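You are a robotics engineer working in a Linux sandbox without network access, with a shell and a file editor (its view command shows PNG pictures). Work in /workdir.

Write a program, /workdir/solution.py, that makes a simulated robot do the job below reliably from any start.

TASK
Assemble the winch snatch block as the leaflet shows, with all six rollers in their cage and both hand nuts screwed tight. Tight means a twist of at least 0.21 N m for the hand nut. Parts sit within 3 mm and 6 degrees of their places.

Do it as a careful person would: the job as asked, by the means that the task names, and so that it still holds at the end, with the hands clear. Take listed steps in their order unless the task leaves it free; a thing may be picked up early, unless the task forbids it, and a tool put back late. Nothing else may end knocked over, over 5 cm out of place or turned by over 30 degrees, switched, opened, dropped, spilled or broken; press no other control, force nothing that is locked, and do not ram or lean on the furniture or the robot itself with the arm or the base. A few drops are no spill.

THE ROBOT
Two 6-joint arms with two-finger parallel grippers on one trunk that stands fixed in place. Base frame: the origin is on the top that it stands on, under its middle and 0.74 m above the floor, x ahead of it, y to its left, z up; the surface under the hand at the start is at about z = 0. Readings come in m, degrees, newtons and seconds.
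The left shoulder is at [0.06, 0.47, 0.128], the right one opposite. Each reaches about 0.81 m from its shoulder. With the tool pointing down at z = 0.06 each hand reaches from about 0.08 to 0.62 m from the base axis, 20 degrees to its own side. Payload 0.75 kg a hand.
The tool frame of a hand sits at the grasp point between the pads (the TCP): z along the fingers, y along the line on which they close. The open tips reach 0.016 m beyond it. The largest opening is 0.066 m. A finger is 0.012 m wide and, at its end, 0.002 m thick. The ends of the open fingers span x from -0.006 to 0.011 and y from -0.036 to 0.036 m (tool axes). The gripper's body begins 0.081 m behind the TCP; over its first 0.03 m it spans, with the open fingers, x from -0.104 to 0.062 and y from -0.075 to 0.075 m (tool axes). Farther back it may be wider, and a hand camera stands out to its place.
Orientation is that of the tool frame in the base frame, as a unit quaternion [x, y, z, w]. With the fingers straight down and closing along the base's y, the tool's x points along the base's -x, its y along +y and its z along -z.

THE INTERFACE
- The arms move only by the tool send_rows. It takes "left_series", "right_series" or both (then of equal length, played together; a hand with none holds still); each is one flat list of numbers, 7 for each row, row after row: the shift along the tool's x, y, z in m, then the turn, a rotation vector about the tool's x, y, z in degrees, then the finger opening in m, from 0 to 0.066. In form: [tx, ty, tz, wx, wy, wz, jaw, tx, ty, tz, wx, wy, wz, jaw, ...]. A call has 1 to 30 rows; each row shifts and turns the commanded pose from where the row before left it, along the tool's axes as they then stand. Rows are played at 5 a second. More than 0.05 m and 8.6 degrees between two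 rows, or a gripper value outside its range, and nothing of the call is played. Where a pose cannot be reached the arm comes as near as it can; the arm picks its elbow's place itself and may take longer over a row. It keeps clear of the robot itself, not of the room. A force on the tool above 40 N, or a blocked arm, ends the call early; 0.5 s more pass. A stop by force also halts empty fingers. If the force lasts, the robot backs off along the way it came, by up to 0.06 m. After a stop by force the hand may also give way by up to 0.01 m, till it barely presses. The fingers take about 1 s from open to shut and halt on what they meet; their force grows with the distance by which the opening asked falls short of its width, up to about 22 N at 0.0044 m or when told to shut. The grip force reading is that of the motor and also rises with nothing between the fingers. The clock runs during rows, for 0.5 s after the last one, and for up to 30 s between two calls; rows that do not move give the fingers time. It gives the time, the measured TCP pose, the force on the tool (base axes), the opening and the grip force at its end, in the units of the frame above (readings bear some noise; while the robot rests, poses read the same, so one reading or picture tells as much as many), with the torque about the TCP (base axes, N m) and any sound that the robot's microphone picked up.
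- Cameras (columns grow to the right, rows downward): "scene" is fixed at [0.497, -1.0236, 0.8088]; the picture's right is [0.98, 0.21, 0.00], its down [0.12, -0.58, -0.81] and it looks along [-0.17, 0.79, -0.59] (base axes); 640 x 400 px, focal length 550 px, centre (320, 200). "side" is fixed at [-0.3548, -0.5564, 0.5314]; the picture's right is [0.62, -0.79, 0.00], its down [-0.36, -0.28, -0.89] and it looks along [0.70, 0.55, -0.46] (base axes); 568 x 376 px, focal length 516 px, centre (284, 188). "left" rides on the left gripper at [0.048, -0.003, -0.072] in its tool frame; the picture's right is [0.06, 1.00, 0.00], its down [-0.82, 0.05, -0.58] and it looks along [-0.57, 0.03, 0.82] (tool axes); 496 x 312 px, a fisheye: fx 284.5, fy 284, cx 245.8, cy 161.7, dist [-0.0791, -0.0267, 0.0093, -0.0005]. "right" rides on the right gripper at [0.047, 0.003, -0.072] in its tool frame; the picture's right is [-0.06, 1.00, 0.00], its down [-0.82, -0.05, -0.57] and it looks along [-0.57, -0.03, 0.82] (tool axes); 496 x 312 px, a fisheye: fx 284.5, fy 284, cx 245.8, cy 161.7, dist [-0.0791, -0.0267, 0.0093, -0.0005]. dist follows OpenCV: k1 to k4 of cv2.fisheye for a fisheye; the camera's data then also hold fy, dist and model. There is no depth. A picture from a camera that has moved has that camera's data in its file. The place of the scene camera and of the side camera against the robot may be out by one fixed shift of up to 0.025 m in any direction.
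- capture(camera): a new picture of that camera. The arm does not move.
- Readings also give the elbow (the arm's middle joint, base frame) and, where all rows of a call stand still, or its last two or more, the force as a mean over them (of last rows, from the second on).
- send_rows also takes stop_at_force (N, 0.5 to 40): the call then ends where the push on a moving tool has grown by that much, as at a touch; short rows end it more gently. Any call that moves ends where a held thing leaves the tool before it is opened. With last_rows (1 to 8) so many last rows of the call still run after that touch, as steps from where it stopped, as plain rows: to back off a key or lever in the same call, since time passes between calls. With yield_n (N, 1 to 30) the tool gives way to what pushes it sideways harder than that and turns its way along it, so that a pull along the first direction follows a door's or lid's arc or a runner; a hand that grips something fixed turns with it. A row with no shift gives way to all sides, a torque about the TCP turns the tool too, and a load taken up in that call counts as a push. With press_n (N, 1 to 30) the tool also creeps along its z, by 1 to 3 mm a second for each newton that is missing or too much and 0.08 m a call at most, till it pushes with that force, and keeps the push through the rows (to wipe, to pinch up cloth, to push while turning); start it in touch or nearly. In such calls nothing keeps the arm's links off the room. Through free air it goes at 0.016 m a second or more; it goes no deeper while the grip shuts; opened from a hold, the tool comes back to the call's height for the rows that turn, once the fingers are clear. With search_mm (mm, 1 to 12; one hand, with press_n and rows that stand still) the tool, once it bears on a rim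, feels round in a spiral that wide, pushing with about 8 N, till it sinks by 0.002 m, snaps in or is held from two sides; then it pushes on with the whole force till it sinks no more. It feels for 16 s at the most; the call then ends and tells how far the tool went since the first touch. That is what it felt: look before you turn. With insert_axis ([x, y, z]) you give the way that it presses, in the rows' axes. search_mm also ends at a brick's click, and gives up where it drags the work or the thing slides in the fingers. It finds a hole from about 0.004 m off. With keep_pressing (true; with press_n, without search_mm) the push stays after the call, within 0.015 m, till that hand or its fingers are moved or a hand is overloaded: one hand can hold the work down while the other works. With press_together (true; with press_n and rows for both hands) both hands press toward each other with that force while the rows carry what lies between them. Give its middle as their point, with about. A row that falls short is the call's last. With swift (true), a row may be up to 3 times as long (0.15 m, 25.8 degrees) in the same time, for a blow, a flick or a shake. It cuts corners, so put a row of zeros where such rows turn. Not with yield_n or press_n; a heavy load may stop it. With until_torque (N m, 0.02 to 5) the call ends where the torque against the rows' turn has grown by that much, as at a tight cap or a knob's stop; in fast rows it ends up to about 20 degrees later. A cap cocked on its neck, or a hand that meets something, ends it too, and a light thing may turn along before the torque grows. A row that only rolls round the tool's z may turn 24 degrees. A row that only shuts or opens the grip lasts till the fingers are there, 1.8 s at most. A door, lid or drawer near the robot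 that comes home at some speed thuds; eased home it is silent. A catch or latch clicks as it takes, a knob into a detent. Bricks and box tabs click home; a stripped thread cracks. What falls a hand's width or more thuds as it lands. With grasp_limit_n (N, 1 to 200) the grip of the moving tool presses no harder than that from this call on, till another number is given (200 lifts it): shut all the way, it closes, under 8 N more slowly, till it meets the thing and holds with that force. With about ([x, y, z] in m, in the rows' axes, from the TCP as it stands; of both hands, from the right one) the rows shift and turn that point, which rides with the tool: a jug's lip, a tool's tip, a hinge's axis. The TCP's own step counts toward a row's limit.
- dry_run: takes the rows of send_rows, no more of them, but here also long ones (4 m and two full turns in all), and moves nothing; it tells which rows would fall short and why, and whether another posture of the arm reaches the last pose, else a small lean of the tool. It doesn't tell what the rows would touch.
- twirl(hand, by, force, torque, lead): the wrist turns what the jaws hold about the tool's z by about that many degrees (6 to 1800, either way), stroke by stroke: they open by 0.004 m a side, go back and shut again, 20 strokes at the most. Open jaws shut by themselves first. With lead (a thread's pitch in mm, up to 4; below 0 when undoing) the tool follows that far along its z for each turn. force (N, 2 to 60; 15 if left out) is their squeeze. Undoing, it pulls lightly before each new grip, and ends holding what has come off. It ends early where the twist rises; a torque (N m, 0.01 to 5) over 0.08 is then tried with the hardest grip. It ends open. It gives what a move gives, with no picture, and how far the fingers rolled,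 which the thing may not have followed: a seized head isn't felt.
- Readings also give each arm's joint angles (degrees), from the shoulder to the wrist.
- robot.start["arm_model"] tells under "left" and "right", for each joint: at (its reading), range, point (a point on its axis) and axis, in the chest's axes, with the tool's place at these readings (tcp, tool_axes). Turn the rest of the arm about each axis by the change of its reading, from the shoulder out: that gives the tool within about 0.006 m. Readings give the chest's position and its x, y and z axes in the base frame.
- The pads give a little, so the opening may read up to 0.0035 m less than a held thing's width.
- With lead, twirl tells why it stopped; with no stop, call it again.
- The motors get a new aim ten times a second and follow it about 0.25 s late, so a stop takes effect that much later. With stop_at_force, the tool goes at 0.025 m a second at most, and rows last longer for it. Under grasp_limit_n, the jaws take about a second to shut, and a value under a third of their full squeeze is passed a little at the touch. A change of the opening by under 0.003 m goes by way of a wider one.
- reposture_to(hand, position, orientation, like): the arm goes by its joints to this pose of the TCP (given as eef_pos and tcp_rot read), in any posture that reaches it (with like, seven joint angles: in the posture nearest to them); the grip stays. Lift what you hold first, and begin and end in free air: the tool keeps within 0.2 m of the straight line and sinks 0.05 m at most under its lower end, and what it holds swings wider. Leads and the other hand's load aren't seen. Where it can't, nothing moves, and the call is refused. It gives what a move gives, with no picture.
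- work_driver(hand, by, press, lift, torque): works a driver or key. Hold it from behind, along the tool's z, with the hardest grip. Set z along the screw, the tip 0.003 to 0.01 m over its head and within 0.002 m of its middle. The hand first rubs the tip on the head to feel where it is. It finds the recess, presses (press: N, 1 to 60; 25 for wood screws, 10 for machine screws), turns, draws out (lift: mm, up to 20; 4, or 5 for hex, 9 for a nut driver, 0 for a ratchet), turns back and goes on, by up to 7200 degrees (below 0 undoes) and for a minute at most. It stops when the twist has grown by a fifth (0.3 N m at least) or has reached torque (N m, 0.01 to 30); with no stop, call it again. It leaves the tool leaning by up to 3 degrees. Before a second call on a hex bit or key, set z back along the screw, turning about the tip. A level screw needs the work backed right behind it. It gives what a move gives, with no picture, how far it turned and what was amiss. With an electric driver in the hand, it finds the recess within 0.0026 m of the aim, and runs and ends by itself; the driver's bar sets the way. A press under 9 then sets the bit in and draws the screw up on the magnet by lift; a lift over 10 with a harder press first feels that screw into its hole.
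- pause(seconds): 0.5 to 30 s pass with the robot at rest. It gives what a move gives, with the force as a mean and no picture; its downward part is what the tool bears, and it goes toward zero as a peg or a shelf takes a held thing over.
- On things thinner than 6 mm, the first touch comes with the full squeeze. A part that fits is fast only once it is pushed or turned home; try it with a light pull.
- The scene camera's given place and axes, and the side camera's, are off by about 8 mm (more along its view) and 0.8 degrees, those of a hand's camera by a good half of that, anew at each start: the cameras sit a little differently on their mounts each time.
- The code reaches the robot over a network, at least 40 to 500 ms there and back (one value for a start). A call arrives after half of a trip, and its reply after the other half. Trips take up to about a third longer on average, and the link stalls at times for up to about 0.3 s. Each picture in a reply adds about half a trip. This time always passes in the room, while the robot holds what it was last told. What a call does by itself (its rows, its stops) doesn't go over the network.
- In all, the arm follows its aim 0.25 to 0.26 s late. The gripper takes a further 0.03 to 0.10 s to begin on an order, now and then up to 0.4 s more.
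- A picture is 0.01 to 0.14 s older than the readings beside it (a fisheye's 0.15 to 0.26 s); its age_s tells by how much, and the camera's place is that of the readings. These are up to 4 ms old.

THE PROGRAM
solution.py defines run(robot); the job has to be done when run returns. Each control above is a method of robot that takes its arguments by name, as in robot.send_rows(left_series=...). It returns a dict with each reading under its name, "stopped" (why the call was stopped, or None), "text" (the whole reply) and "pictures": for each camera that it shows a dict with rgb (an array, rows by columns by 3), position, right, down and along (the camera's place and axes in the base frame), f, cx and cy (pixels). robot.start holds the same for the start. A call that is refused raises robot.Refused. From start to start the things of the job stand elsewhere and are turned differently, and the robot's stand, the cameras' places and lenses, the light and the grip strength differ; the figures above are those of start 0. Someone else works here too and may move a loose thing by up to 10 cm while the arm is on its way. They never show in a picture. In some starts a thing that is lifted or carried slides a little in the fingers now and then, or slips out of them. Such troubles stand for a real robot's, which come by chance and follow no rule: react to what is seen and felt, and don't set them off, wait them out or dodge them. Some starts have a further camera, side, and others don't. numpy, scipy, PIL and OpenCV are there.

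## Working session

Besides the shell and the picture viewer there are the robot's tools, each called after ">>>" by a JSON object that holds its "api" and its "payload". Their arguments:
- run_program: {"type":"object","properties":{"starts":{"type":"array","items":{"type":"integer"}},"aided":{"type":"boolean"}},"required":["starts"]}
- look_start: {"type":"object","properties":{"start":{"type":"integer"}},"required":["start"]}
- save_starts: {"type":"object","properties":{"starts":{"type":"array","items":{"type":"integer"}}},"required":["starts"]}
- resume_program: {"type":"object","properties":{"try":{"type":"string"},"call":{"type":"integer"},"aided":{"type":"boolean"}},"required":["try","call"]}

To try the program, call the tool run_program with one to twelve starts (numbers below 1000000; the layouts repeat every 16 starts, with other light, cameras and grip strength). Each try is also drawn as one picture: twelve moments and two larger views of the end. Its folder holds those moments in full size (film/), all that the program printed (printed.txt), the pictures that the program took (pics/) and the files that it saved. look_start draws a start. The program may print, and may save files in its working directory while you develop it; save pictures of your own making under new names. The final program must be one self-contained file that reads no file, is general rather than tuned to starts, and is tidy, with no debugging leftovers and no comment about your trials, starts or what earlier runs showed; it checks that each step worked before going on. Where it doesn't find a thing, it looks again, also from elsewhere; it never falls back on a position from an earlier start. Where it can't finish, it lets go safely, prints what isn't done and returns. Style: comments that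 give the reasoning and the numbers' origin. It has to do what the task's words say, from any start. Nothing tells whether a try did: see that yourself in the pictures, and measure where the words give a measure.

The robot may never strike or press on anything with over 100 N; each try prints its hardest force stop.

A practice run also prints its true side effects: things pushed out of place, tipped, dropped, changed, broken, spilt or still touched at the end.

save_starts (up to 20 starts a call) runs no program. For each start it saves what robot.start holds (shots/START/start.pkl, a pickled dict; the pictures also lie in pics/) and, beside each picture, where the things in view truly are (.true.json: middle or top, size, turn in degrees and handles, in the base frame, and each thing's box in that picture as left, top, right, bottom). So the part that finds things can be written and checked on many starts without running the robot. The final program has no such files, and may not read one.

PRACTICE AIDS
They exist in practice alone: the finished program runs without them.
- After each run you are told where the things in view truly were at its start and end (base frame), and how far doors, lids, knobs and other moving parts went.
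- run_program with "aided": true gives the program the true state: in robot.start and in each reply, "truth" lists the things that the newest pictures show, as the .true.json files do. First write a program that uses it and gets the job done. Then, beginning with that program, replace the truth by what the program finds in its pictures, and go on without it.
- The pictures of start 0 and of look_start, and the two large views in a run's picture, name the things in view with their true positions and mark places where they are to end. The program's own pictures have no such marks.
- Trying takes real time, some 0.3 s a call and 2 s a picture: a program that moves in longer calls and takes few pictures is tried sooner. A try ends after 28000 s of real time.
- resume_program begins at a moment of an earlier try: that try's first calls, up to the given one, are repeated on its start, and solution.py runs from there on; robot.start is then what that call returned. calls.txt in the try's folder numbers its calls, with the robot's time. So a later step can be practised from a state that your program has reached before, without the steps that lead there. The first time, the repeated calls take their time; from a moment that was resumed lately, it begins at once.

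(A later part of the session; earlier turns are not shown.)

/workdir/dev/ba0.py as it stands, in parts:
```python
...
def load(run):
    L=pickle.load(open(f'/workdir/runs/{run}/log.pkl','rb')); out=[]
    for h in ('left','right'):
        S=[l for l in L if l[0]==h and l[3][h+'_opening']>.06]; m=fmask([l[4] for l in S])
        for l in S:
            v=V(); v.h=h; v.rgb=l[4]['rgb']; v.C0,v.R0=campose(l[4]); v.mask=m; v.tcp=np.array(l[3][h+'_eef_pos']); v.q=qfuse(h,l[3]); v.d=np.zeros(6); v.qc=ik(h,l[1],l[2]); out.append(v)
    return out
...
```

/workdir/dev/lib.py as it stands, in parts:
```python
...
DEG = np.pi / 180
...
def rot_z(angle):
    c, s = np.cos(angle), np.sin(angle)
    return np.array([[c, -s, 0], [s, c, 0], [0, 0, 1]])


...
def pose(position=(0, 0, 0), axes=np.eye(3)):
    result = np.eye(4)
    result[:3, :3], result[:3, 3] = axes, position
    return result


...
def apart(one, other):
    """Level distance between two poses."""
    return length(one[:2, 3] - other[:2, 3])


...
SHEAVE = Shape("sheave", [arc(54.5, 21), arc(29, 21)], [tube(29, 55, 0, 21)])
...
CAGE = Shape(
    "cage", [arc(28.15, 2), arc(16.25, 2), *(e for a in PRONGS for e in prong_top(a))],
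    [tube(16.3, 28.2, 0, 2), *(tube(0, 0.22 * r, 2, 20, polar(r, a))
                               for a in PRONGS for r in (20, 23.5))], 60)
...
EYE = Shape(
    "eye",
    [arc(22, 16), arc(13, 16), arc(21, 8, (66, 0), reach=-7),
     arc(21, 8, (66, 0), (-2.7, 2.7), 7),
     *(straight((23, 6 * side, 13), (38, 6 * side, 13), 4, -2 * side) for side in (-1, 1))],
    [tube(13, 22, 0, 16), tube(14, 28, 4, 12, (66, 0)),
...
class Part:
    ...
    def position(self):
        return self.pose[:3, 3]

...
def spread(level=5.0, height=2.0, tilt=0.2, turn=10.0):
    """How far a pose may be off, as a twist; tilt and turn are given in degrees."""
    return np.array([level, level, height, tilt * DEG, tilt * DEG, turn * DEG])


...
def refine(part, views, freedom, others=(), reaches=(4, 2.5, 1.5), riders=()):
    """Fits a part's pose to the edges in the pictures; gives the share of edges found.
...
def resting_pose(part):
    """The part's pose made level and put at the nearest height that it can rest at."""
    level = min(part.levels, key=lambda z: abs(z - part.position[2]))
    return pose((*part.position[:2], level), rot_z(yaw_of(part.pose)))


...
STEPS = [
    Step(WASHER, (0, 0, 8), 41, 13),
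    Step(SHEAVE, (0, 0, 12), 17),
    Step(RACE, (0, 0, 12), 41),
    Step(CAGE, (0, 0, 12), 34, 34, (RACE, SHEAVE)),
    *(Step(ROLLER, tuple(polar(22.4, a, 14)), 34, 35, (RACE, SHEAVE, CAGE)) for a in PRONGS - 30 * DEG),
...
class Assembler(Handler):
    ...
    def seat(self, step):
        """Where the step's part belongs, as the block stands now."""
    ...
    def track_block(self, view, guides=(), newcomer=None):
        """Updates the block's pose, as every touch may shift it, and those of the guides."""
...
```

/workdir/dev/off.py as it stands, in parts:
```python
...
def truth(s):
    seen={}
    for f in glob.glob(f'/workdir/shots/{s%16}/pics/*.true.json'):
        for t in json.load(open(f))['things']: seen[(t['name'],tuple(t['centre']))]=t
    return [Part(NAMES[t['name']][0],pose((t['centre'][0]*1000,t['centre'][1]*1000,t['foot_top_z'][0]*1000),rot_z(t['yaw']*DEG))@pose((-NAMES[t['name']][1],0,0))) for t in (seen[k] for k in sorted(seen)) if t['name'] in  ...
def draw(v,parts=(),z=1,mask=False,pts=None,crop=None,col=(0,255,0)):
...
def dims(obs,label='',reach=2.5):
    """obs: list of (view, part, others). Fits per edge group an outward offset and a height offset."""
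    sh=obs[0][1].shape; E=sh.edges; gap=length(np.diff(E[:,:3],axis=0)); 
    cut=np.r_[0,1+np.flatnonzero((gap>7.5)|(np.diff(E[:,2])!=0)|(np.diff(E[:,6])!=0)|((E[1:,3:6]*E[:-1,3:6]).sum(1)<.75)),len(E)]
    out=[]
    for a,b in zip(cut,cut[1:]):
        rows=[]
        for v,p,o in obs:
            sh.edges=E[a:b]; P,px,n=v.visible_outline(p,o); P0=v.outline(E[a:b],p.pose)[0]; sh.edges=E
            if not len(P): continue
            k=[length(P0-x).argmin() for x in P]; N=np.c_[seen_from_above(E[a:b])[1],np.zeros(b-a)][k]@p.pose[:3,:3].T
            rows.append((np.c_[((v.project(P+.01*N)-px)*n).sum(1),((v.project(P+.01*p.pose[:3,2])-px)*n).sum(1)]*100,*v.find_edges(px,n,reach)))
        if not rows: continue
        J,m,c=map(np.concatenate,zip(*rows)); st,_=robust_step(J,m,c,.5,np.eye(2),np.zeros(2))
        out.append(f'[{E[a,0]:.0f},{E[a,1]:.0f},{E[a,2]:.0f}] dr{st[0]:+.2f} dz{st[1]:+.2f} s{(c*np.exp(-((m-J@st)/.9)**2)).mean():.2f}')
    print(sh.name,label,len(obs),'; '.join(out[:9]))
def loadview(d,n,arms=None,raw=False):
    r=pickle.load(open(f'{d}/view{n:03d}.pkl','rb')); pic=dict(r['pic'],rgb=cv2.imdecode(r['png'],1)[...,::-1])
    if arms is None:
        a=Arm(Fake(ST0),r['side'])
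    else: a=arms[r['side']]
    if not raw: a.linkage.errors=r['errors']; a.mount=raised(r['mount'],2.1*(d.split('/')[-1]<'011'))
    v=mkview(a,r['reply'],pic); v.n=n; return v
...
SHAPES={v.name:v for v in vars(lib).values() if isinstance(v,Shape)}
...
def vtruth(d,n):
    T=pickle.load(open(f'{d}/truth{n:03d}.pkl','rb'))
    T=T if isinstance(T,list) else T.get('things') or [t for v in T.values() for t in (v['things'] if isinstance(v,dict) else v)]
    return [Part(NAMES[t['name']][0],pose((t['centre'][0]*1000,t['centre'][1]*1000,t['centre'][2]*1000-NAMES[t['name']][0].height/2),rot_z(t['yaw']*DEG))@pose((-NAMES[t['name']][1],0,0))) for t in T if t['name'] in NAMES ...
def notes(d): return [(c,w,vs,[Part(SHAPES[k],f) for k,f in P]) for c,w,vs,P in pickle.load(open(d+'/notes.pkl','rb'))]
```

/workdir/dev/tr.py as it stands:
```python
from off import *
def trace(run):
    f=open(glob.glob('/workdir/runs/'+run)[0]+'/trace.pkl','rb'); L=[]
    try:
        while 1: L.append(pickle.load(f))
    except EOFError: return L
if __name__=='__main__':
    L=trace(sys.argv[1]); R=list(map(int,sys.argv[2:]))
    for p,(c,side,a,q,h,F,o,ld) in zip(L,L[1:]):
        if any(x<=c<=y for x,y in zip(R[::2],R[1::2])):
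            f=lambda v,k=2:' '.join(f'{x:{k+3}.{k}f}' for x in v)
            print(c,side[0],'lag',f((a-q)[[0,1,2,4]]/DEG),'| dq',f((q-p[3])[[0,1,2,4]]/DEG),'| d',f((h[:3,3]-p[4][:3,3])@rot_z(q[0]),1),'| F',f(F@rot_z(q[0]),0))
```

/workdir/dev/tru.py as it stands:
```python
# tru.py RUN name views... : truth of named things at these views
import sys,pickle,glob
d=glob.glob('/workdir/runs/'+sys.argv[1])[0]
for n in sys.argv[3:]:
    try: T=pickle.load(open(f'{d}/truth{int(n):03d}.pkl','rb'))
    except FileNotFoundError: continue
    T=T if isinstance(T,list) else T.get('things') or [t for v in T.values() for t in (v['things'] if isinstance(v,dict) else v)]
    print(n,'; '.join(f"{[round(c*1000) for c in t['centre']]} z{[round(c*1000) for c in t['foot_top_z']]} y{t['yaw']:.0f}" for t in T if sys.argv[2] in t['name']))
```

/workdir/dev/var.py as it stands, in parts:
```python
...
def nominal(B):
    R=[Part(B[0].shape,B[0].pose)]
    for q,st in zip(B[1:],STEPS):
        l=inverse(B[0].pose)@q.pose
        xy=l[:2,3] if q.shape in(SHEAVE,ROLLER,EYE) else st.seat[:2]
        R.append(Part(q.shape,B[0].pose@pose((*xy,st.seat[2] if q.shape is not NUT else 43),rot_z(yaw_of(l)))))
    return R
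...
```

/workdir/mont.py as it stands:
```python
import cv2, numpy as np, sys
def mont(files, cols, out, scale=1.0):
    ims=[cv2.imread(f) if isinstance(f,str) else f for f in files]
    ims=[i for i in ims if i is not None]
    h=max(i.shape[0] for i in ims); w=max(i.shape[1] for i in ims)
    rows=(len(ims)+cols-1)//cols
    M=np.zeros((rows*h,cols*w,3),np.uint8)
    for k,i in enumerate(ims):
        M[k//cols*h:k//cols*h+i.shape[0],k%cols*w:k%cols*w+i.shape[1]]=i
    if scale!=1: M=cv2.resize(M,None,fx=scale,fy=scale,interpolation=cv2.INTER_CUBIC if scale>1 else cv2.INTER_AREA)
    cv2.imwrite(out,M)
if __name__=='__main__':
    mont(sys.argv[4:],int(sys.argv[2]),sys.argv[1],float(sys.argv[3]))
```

View /workdir/v/a.png

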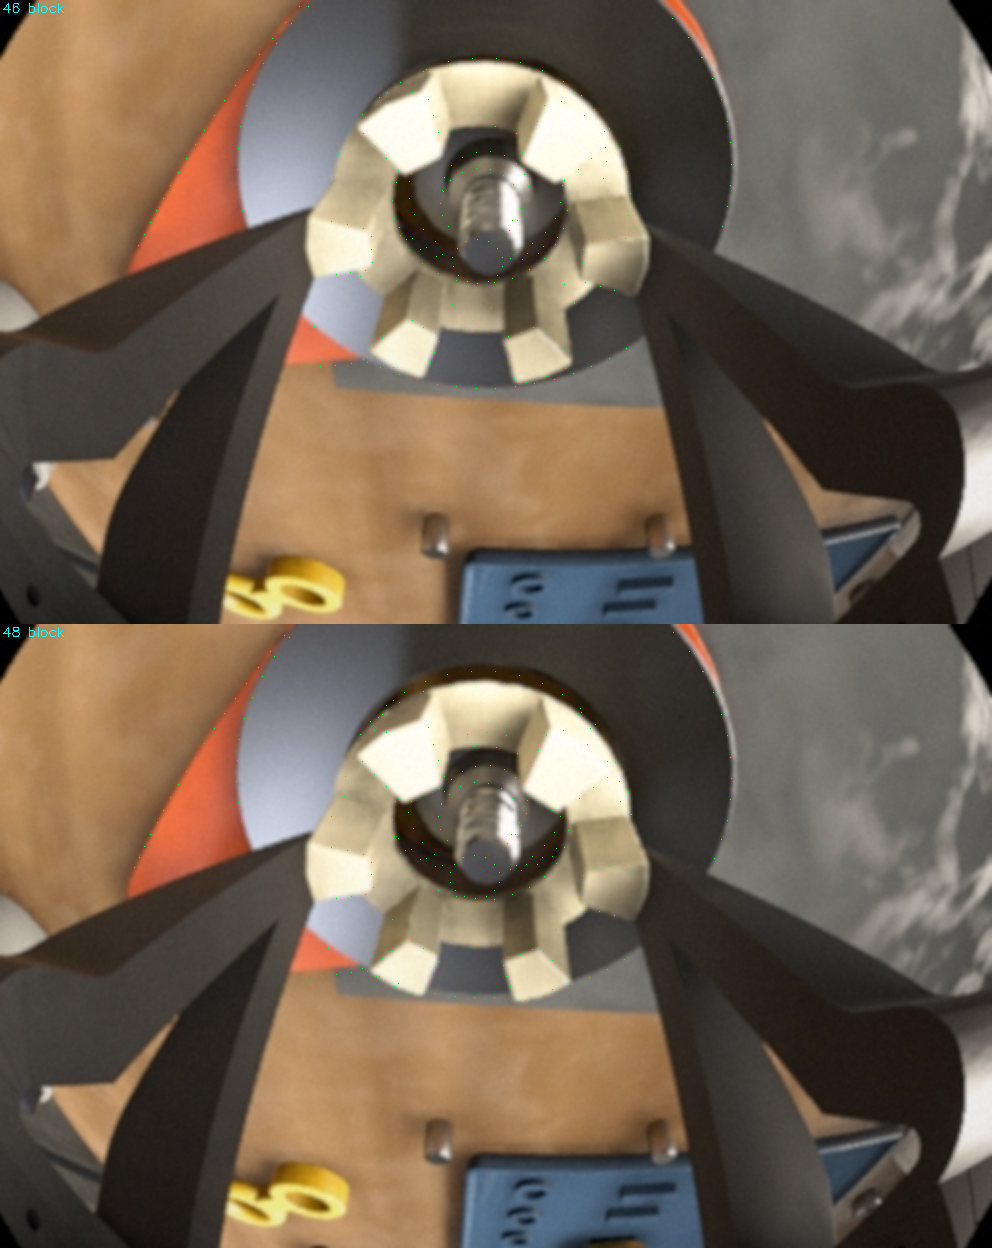

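```bash
cd /workdir; grep -E "turning|twist|SETB|STATE|SEATED" runs/021_start27/log.txt | tail -32 | sed -E 's/hand nut (s[.0-9]+) [^]]*\][^]]*\]/\1/' | cut -c1-110; for d in runs/021_start{2,14,16,21,24,25,28}; do echo -n "${d##*t}: "; grep -E "turning|twist|STATE" $d/log.txt | awk '/turning.*nut/{split($0,a,"[][]"); split(a[6],b," "); printf "%s ", b[3]; t=""} /twist/{if($4>0.2)printf "t%s/%s ", substr($4,2),substr($5,1,4)} /STATE t(18|20)/{printf "| "}'; echo; done
```

```text
c1264 twist 120.67 0.03 28.80
c1265 twist 132.33 0.16 28.80
c1269 turning v140 s0.75 [-0.2 -0.0 43.4][-0.2 -0.2 2.6]
c1277 twist -127.08 0.22 28.80
c1278 twist -121.38 0.32 28.80
c1279 twist -119.40 0.42 28.80
c1280 twist -117.97 0.38 28.80
c1283 turning v141 s0.57 [-0.2 -0.1 43.4][-0.2 -0.2 -16.9]
c1283 STATE t18 cpu 100
c1359 SEATED v147 s0.72 [94.9 0.1 51.8][0.0 0.1 0.6] best 0.72 51.79
c1359 STATE t19 cpu 102
c1365 turning v148 s0.55 [94.9 0.1 52.2][0.0 0.1 -0.4]
c1376 turning v149 s0.58 [94.8 0.1 51.2][0.0 0.1 89.5]
c1387 turning v150 s0.72 [94.8 0.1 50.2][0.0 0.1 -179.9]
c1397 turning v151 s0.60 [94.8 0.1 48.9][0.0 0.1 -89.5]
c1408 turning v152 s0.58 [94.7 0.1 47.9][0.0 0.1 0.7]
c1419 turning v153 s0.64 [94.7 0.1 46.8][0.0 0.1 91.6]
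c1430 turning v154 s0.60 [94.7 0.1 45.9][0.0 0.1 -177.9]
c1441 turning v155 s0.59 [94.6 0.2 45.1][0.0 0.1 -87.2]
c1448 twist 117.33 0.01 28.80
c1449 twist 129.41 -0.02 28.80
c1450 twist 141.02 0.04 28.80
c1454 turning v156 s0.72 [94.6 0.2 43.9][0.0 0.1 2.1]
c1461 SETBACK the left arm stopped: stopped in row 2 (left hand): the torque grew by the amount asked; the com
c1469 turning v157 s0.71 [94.6 0.2 43.8][0.0 0.1 -18.0]
c1476 SETBACK the left arm stopped: stopped in row 1 (left hand): the torque grew by the amount asked; the com
c1484 turning v158 s0.74 [94.5 0.2 43.8][0.0 0.1 -18.2]
c1492 twist -143.97 0.56 30.00
c1493 twist -142.52 0.62 30.00
c1496 turning v159 s0.44 [94.6 0.2 44.6][0.0 0.1 -27.3]
c1496 STATE t20 cpu 105
c1501 STATE t21 cpu 105
2: 51.5 50.6 49.5 48.5 47.3 46.2 45.3 44.1 43.1 t.26/28.8 t.39/28.8 t.41/28.8 43.0 | 52.8 51.7 50.7 49.6 48.3 47.2 46.0 44.8 43.7 t.36/28.8 t.41/28.8 t.45/28.8 43.7 | 
14: 51.8 50.6 49.4 48.2 47.0 46.2 45.0 43.7 42.6 t.32/29.1 t.27/29.1 t.36/29.1 t.48/29.1 t.47/29.1 42.5 | 52.3 51.1 50.0 48.8 47.8 46.5 45.4 44.0 43.0 t.38/29.1 t.36/29.1 t.39/29.1 t.41/29.1 43.2 | 
16: 51.5 50.5 49.5 48.4 47.4 46.3 45.0 43.7 42.7 t.28/29.0 t.44/29.0 t.49/29.0 42.7 | 51.4 49.9 48.7 47.5 46.3 45.3 44.0 43.0 t.24/28.8 42.0 t.52/29.0 t.50/29.0 41.9 | 
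21: 52.0 50.8 49.8 48.6 47.5 46.4 45.3 44.1 42.8 t.25/28.9 t.40/28.9 t.41/28.9 42.8 | 52.6 51.1 49.8 48.7 47.5 46.4 45.2 44.3 43.2 t.46/28.9 t.48/28.9 42.9 | 
24: 52.2 51.0 49.8 48.7 47.6 46.3 45.1 44.0 42.9 t.27/28.8 t.37/28.8 t.40/28.8 t.42/28.8 42.8 | 51.6 50.2 49.2 47.9 46.8 45.7 44.6 43.6 42.6 t.46/28.8 t.46/28.8 42.7 | 
25: 51.0 49.7 48.6 47.4 46.1 44.9 43.8 42.7 42.0 t.36/29.1 t.44/29.1 t.44/29.1 41.8 | 51.4 50.3 49.0 48.1 46.8 45.7 43.8 42.6 t.37/29.1 t.35/29.1 t.40/29.1 t.47/29.1 41.8 | 
28: 52.1 50.7 49.3 47.8 46.4 45.2 44.1 42.8 t.23/28.8 t.28/28.8 41.6 t.52/28.8 t.53/28.8 41.6 | 52.7 51.5 50.1 48.8 47.8 46.6 45.3 44.5 43.3 t.35/28.8 t.39/28.8 t.39/28.8 43.4 | 
```

```bash
cd /workdir; grep -vE "lower|block|guide|held|SHORT|closed" runs/021_start29/log.txt | awk '{c=substr($1,2)+0} (c>=1110 && c<=1150) || (c>=1395&&c<=1480) || (c>1780&&c<1830)' | cut -c1-130 | head -50; ./py dev/tru.py 021_start29 'steel roller' 150 155 160 190
```

```text
c1118 SEATED v141 roller s0.41 [296.3 103.2 14.0][-0.1 0.4 -0.1] [-21.8 -0.3 14.2][-0.1 0.3 -0.5] best 0.48 17.02
c1118 STATE t9 cpu 103
c1120 pick roller s0.41 [259.1 -76.0 0.7][-0.0 -0.0 0.1] left 10.38 581.09 0.00
c1123 sighted v142 roller s0.30 [259.0 -79.6 0.7][-0.0 -0.0 -0.8] 16.93
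c1123 SETBACK the roller is not where it was
c1400 found washer s0.26 [270.6 -117.3 4.4][0.0 -0.0 0.0] 0.13
c1400 found roller s0.44 [259.0 -76.0 0.7][-0.0 -0.0 0.8] 0.29
c1400 found lying roller s0.34 [237.8 -312.2 2.9][-0.0 -0.0 91.5] 0.22
c1400 SETBACK no roller is to be seen
c1470 found washer s0.27 [271.5 -300.4 4.7][0.0 -0.0 -0.0] 0.14
c1470 found roller s0.40 [258.7 -76.4 0.2][-0.0 -0.0 0.1] 0.25
c1470 found lying roller s0.25 [459.9 -206.1 6.6][-0.0 0.0 93.7] 0.21
c1470 SETBACK no roller is to be seen
c1820 found washer s0.28 [271.1 -300.1 5.9][-0.0 -0.0 0.0] 0.14
c1820 found roller s0.46 [258.8 -76.2 1.1][-0.0 -0.0 -1.5] 0.30
c1822 pick roller s0.46 [258.8 -76.2 1.1][-0.0 -0.0 -1.5] left 14.40 581.20 0.00
c1827 sighted v337 roller s0.64 [259.7 -76.3 1.1][-0.0 -0.0 -1.8] 62.30
150 [338, 106, 28] z[18, 37] y-21; [305, 126, 28] z[18, 37] y-66; [326, 126, 28] z[18, 37] y-97; [423, 9, 10] z[0, 19] y-140; [292, 107, 28] z[18, 37] y0; [257, -73, 10] z[0, 19] y-142
155 [338, 106, 28] z[18, 37] y-21; [305, 126, 28] z[18, 37] y-66; [326, 126, 28] z[18, 37] y-97; [423, 9, 10] z[0, 19] y-140; [292, 107, 28] z[18, 37] y0; [257, -73, 10] z[0, 19] y-142
160 [338, 106, 28] z[18, 37] y-21; [305, 126, 28] z[18, 37] y-66; [326, 126, 28] z[18, 37] y-97; [423, 9, 10] z[0, 19] y-140; [292, 107, 28] z[18, 37] y0; [257, -73, 10] z[0, 19] y-142
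190 [337, 106, 28] z[18, 37] y-21; [304, 126, 28] z[18, 37] y-67; [326, 126, 28] z[18, 37] y-98; [302, 89, 28] z[18, 37] y103; [292, 107, 28] z[18, 37] y0; [257, -73, 10] z[0, 19] y-142
```

```bash
cd /workdir; cat > /tmp/a.py <<'E'
from off import *
R=[];ims=[]
for d in sorted(glob.glob('/workdir/runs/021_*')):
    sup=[float(l.split(' s0')[1][:3]) if ' s0' in l else 1. for l in open(d+'/log.txt') if ' sighted ' in l]; k=0
    for c,w,vs,P in notes(d):
        if w=='pick': cnt=0
        if w=='sighted':
            cnt+=1; p=P[0]; T=[t for t in vtruth(d,vs[0]) if t.shape is p.shape.upright]
            e=min([apart(t.pose,p.pose) for t in T] or [99]); R.append((p.shape.name,cnt,sup[k],e,d,vs[0],p)); k+=1
for n in dict.fromkeys(r[0] for r in R):
    print(n,[np.sort([r[2] for r in R if r[0]==n and r[1]==c])[:7] for c in(1,2)])
for r in sorted(R,key=lambda r:r[2])[:12]:
    v=loadview(r[4],r[5]); im=draw(v,[r[6]],4,crop=(r[6].position+(0,0,12),260)); cv2.putText(im,f'{r[4][-2:]}:{r[5]} #{r[1]} s{r[2]} e{r[3]:.0f}',(2,12),0,.45,(255,255,0)); ims.append(im)
mont(ims,6,'/workdir/v/a.png')
E
./py /tmp/a.py; for d in runs/021_*; do echo -n "${d##*t}: "; awk '/STATE stock/{exit} /found/{print}' $d/log.txt | tail -18 | awk '{print $NF, substr($3,1,3)}' | sort -n | head -4 | tr '\n' ' '; echo; done
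```

```text
washer [array([0.43, 0.65, 0.7 , 0.74, 0.75, 0.78, 0.78]), array([0.69, 0.7 , 0.72, 0.73, 0.73, 0.74, 0.75])]
sheave [array([0.61, 0.65, 0.68, 0.69, 0.7 , 0.71, 0.74]), array([0.49, 0.62, 0.66, 0.67, 0.67, 0.68, 0.7 ])]
inner race [array([0.41, 0.52, 0.6 , 0.61, 0.62, 0.63, 0.66]), array([0.46, 0.57, 0.59, 0.6 , 0.6 , 0.61, 0.61])]
cage [array([0.71, 0.71, 0.72, 0.76, 0.78, 0.79, 0.79]), array([0.68, 0.73, 0.74, 0.75, 0.75, 0.75, 0.76])]
roller [array([0.04, 0.3 , 0.44, 0.46, 0.47, 0.48, 0.48]), array([0.48, 0.48, 0.49, 0.49, 0.5 , 0.51, 0.51])]
bush [array([0.64, 0.66, 0.67, 0.67, 0.68, 0.68, 0.69]), array([0.6 , 0.68, 0.68, 0.7 , 0.7 , 0.71, 0.72])]
eye [array([0.69, 0.72, 0.73, 0.75, 0.75, 0.76, 0.77]), array([0.7 , 0.72, 0.73, 0.74, 0.74, 0.76, 0.76])]
upper cheek [array([0.79, 0.8 , 0.81, 0.83, 0.84, 0.86, 0.87]), array([0.76, 0.83, 0.83, 0.83, 0.87, 0.87, 0.87])]
hand nut [array([0.48, 0.54, 0.58, 0.59, 0.61, 0.61, 0.62]), array([0.52, 0.54, 0.57, 0.57, 0.59, 0.62, 0.62])]
lying roller [array([0.29]), array([0.37])]
1: 0.40 bus 0.43 inn 0.44 rol 0.46 rol 
14: 0.22 rol 0.42 rol 0.45 cag 0.45 han 
16: 0.42 rol 0.42 rol 0.45 rol 0.46 she 
2: 0.39 rol 0.40 rol 0.41 rol 0.43 rol 
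20: 0.49 rol 0.53 rol 0.54 rol 0.55 rol 
21: 0.43 rol 0.44 rol 0.52 han 0.53 rol 
24: 0.42 rol 0.45 bus 0.46 rol 0.48 rol 
25: 0.11 lyi 0.38 bus 0.38 cag 0.39 rol 
27: 0.42 rol 0.43 rol 0.52 she 0.55 rol 
28: 0.16 lyi 0.36 rol 0.43 inn 0.44 rol 
29: 0.17 lyi 0.17 lyi 0.21 lyi 0.26 rol 
7: 0.37 rol 0.41 rol 0.46 rol 0.47 rol 
```

View /workdir/v/a.png

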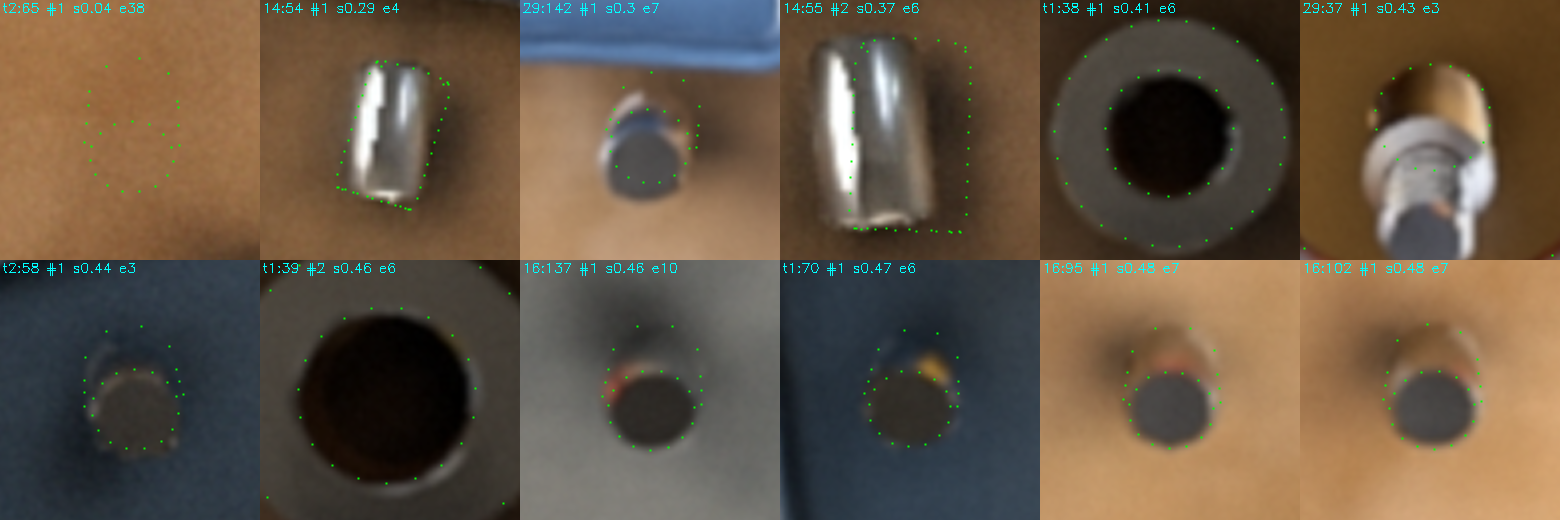

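```bash
cd /workdir; sed -i 's/st,_=robust_step/st=robust_step/' dev/off.py; cat > /tmp/a.py <<'E'
from off import *
O={}
for d in sorted(glob.glob('/workdir/runs/021_*')):
    s=int(d.split('start')[-1]); st=pickle.load(open(d+'/state_stock.pkl','rb')); P=[Part(SHAPES[k],f) for k,f,*_ in st['loose']+st['block']]
    miss=[(t.shape.name,t.position.round()) for t in truth(s) if not any(p.shape.upright is t.shape and apart(p.pose,t.pose)<18 for p in P)]
    if miss or len(P)!=17 or min(t[2] for t in st['trays'])<.4: print(s,len(P),miss,[(round(t[2],2),t[1][:2,3].round()) for t in st['trays']])
    for c,w,vs,Q in notes(d):
        if w=='sighted' and Q[0].shape.upright is Q[0].shape:
            p=Q[0]; v=loadview(d,vs[0]); p.pose=resting_pose(p); refine(p,[v],spread(3,.01,.01 if p.shape is not EYE else 1)); O.setdefault(p.shape,[]).append((v,p,()))
for sh,o in O.items(): dims(o)
E
./py /tmp/a.py; for s in 25 28 29; do grep -E "found|STATE stock" runs/021_start$s/log.txt | awk '$NF<0.35 || c {print} /STATE stock/{c=1}' | cut -c1-100 | head -14; done
```

```text
29 14 [('bush', array([ 528., -186.,    0.])), ('roller', array([194.,  62.,   0.])), ('roller', array([423.,   9.,   0.]))] [(np.float64(0.61), array([ 376., -207.])), (np.float64(0.62), array([375., 347.]))]
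washer  86 [28,2,4] dr+0.06 dz+0.12 s0.81; [8,1,4] dr+0.25 dz+0.11 s0.70
sheave  24 [54,3,21] dr-0.05 dz+0.25 s0.70; [29,2,21] dr+0.12 dz+0.06 s0.59
inner race  44 [15,2,22] dr+0.03 dz+0.07 s0.66; [9,1,22] dr-0.08 dz-0.09 s0.58
cage  30 [28,2,2] dr+0.09 dz-0.09 s0.79; [16,2,2] dr+0.09 dz-0.33 s0.79; [16,6,20] dr+0.30 dz+0.17 s0.74; [26,10,20] dr+0.08 dz+0.08 s0.82; [17,6,20] dr-0.01 dz-0.21 s0.59; [14,12,20] dr+0.20 dz+0.32 s0.86; [2,17,20] dr+0.13 dz-0.19 s0.83; [4,28,20] dr+0.07 dz+0.76 s0.79; [4,18,20] dr-0.06 dz+0.04 s0.67
roller  186 [5,1,19] dr-0.05 dz-0.02 s0.74; [6,1,0] dr-0.19 dz-0.16 s0.38; [3,5,0] dr-0.14 dz-0.46 s0.46; [-1,6,0] dr+0.02 dz+0.11 s0.62; [-5,3,0] dr+0.01 dz+0.17 s0.54; [-6,-1,0] dr-0.01 dz+0.03 s0.36; [-3,-5,0] dr-0.10 dz+0.29 s0.47; [1,-6,0] dr-0.06 dz+0.05 s0.56; [5,-3,0] dr-0.16 dz-0.52 s0.54
bush  28 [12,2,30] dr+0.00 dz+0.05 s0.65; [12,2,0] dr-0.00 dz+0.04 s0.71; [0,0,3] dr+0.00 dz-0.00 s0.44; [0,0,8] dr+0.00 dz-0.00 s0.58; [0,0,13] dr+0.00 dz+0.00 s0.52; [0,0,17] dr+0.00 dz+0.00 s0.61; [0,0,22] dr+0.00 dz+0.00 s0.47; [0,0,27] dr+0.00 dz+0.00 s0.54; [0,0,3] dr+0.00 dz-0.00 s0.69
eye  26 [22,2,16] dr-0.00 dz-0.07 s0.76; [13,2,16] dr-0.01 dz-0.04 s0.76; [87,2,8] dr-0.19 dz+0.33 s0.88; [48,-11,8] dr-0.08 dz+0.02 s0.83; [25,-6,13] dr+0.95 dz+0.04 s0.65; [25,6,13] dr-0.90 dz-0.12 s0.49
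upper cheek  22 [20,58,6] dr+0.11 dz+0.05 s0.91; [107,-23,6] dr-0.00 dz+0.09 s0.94; [25,56,6] dr-0.11 dz+0.01 s0.97; [25,-56,6] dr+0.10 dz+0.45 s0.94; [8,1,6] dr+0.16 dz-0.10 s0.73; [103,1,6] dr+0.13 dz-0.10 s0.77; [56,1,24] dr+0.14 dz-0.18 s0.64
hand nut  62 [15,2,18] dr-0.06 dz-0.15 s0.60; [5,1,18] dr+0.03 dz+0.80 s0.66
c70 found bush s0.38 [455.0 -30.3 1.8][0.0 -0.0 1.4] 0.34
c70 found roller s0.39 [422.9 25.6 3.3][0.0 0.0 0.5] 0.34
c70 found lying roller s0.27 [449.1 -202.6 3.7][0.0 0.0 96.1] 0.24
c70 found lying bush s0.27 [250.6 -303.7 -4.5][-0.0 -0.0 91.1] 0.11
c508 found roller s0.49 [389.7 27.6 -0.1][-0.0 -0.0 -0.9] 0.40
c867 found upper cheek s0.76 [81.7 176.2 0.6][0.0 -0.0 -15.2] 0.61
c70 found lying roller s0.30 [169.1 -492.9 -0.8][0.0 -0.0 90.0] 0.16
c118 refound 0.78 [385.8 124.6 -0.7][0.1 -0.0 -110.0]
c70 found bush s0.41 [530.5 -187.3 -4.3][0.0 0.0 1.1] 0.34
c70 found roller s0.37 [195.5 58.6 2.5][-0.0 0.0 -1.0] 0.32
c70 found roller s0.36 [424.6 6.6 -2.0][0.0 0.0 -1.2] 0.31
c70 found lying roller s0.34 [238.6 -312.1 1.5][0.0 -0.0 90.6] 0.22
c70 found lying roller s0.20 [482.5 -204.5 0.9][0.0 -0.0 91.8] 0.21
c70 found lying bush s0.28 [280.6 -343.2 1.2][-0.0 -0.0 90.8] 0.12
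c70 found bush s0.41 [530.0 -187.9 0.1][0.0 0.0 2.8] 0.34
c70 found roller s0.39 [424.8 6.5 -0.3][0.0 0.0 -1.4] 0.34
c70 found roller s0.45 [272.9 -190.1 -5.7][-0.0 0.0 -2.3] 0.26
c70 found lying roller s0.32 [237.8 -312.4 2.2][-0.0 -0.0 89.9] 0.21
c70 found lying roller s0.24 [459.7 -205.7 5.8][0.0 0.0 92.5] 0.17
c70 found lying bush s0.32 [281.1 -343.3 1.3][-0.1 -0.0 90.6] 0.17
c237 found washer s0.16 [161.1 90.1 -0.9][-0.0 0.0 0.0] 0.11
c237 found bush s0.18 [474.1 207.0 3.3][0.0 -0.0 0.2] 0.12
```

```bash
cd /workdir; cat > /tmp/a.py <<'E'
from var import *
R={}
for d in sorted(glob.glob('/workdir/runs/021_*')):
    if d.endswith('29'): continue
    for c,w,vs,Q in notes(d):
        if w!='SEATED': continue
        v=loadview(d,vs[-1]); b=Assembler.__new__(Assembler); b.block=nominal(Q[1:]); 
        k=len(b.block)-1; st=STEPS[k]; p=Part(st.shape,b.seat(st)); b.track_block(v,(SHEAVE,CAGE),p)
        def trial(st,h=0):
            T=[Part(st.shape,b.seat(st)@pose((0,0,h),rot_z(y*DEG))) for y in ((0,-4,4) if st.shape is EYE else (0,))]
            for t in T: refine(t,[v],spread(.7 if st.shape in(SHEAVE,EYE) else .2,.01 if not h else 1,.01 if st.shape is not EYE else 1,5),b.block,(3,1.5))
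            return max(T,key=lambda t:t.support)
        t=trial(st); hi=max([trial(st,h).support for h in np.arange(5,st.gate-st.seat[2]+3,3)] or [0])
        R.setdefault((st.shape.name+str(st.seat[2]),'in'),[]).append(t.support); R.setdefault((st.shape.name+str(st.seat[2]),'hi/in'),[]).append(hi/t.support); b.block.append(t)
        if k+1<len(STEPS):
            st=STEPS[k+1]; R.setdefault((st.shape.name+str(st.seat[2]),'absent'),[]).append(trial(st).support)
for k in sorted(R): print(k,len(R[k]),np.percentile(R[k],[0,10,50,90,100]))
E
time ./py /tmp/a.py
```

```text
Traceback (most recent call last):
  File "/tmp/a.py", line 8, in <module>
    k=len(b.block)-1; st=STEPS[k]; p=Part(st.shape,b.seat(st)); b.track_block(v,(SHEAVE,CAGE),p)
                                                                ~~~~~~~~~~~~~^^^^^^^^^^^^^^^^^^^
  File "/workdir/dev/lib.py", line 1573, in track_block
    note("block", others, [view])
    ^^^^
NameError: name 'note' is not defined. Did you mean: 'None'?

real	0m0.652s
user	0m0.404s
sys	0m0.090s
```

```bash
cd /workdir; echo 'lib.note=lib.pz=lambda *a:None' >> dev/off.py; time ./py /tmp/a.py
```

```text
('bush8', 'absent') 9 [0.   0.   0.05 0.11 0.15]
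('bush8', 'hi/in') 9 [0.57 0.59 0.82 1.2  1.59]
('bush8', 'in') 9 [0.35 0.49 0.65 0.71 0.73]
('cage12', 'absent') 11 [0.15 0.15 0.18 0.25 0.29]
('cage12', 'hi/in') 11 [0.35 0.44 0.98 1.07 1.1 ]
('cage12', 'in') 11 [0.58 0.59 0.68 0.73 0.75]
('eye8', 'absent') 9 [0.05 0.06 0.07 0.09 0.11]
('eye8', 'hi/in') 9 [0.4  0.41 0.54 0.84 0.93]
('eye8', 'in') 9 [0.58 0.59 0.7  0.78 0.78]
('hand nut52', 'absent') 18 [0.   0.01 0.03 0.05 0.1 ]
('hand nut52', 'hi/in') 18 [0.14 0.19 0.48 0.75 0.96]
('hand nut52', 'in') 18 [0.46 0.48 0.59 0.7  0.73]
('inner race12', 'absent') 11 [0.12 0.13 0.17 0.22 0.24]
('inner race12', 'hi/in') 11 [0.38 0.52 0.72 1.08 2.89]
('inner race12', 'in') 11 [0.2  0.35 0.46 0.65 0.65]
('roller14.0', 'absent') 60 [0.   0.02 0.14 0.21 0.35]
('roller14.0', 'hi/in') 58 [0.31 0.42 0.64 1.04 1.39]
('roller14.0', 'in') 58 [0.2  0.33 0.44 0.58 0.69]
('sheave12', 'absent') 11 [0.1  0.1  0.18 0.22 0.25]
('sheave12', 'hi/in') 11 [0.39 0.44 0.56 0.73 0.99]
('sheave12', 'in') 11 [0.54 0.57 0.64 0.74 0.74]
('upper cheek38', 'absent') 9 [0.1  0.12 0.18 0.25 0.26]
('upper cheek38', 'hi/in') 9 [0.25 0.25 0.37 0.93 1.08]
('upper cheek38', 'in') 9 [0.53 0.59 0.73 0.79 0.81]
('washer34', 'absent') 9 [0.19 0.19 0.27 0.49 0.79]
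('washer34', 'hi/in') 9 [0.39 0.47 0.64 0.8  1.06]
('washer34', 'in') 9 [0.55 0.56 0.61 0.74 0.74]
('washer8', 'hi/in') 11 [0.65 0.66 0.79 0.84 0.95]
('washer8', 'in') 11 [0.62 0.64 0.77 0.83 0.85]
real	0m16.460s
user	0m15.914s
sys	0m0.417s
```

```bash
cd /workdir; cat > /tmp/a.py <<'E'
from tr import *
import re
for d in sorted(glob.glob('/workdir/runs/021_*')):
    S={m[2]:int(m[1]) for m in re.finditer(r'c(\d+) STATE (\w+)',open(d+'/log.txt').read())}; L=trace(d.split('/')[-1]); out=[]
    for a,b in (('t17','t18'),('t19','t20')):
        if b in S: out.append(round(sum((q[3][5]-p[3][5]) for p,q in zip(L,L[1:]) if S[a]<q[0]<=S[b] and q[6]<33 and p[6]<33)/DEG))
    F=np.array([np.linalg.norm(x[5]) for x in L])
    print(d[-2:],out,'maxF',np.sort(F)[-3:].round(), [L[i][0] for i in np.argsort(F)[-3:]])
E
./py /tmp/a.py
```

```text
t1 [2185] maxF [28. 28. 28.] [465, 589, 360]
14 [2175, 2172] maxF [25. 26. 26.] [755, 327, 373]
16 [2173, 2166] maxF [19. 23. 23.] [1232, 950, 96]
t2 [2175, 2176] maxF [24. 25. 26.] [795, 592, 796]
20 [] maxF [19. 21. 23.] [442, 441, 48]
21 [2176, 2170] maxF [25. 26. 28.] [412, 405, 452]
24 [2177, 2168] maxF [28. 28. 29.] [565, 562, 563]
25 [2176, 2178] maxF [29. 29. 30.] [214, 116, 578]
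27 [2177, 2193] maxF [27. 27. 28.] [484, 718, 368]
28 [2181, 2168] maxF [26. 26. 26.] [887, 78, 889]
29 [] maxF [24. 24. 25.] [1518, 1980, 1658]
t7 [] maxF [24. 26. 28.] [422, 424, 94]
```

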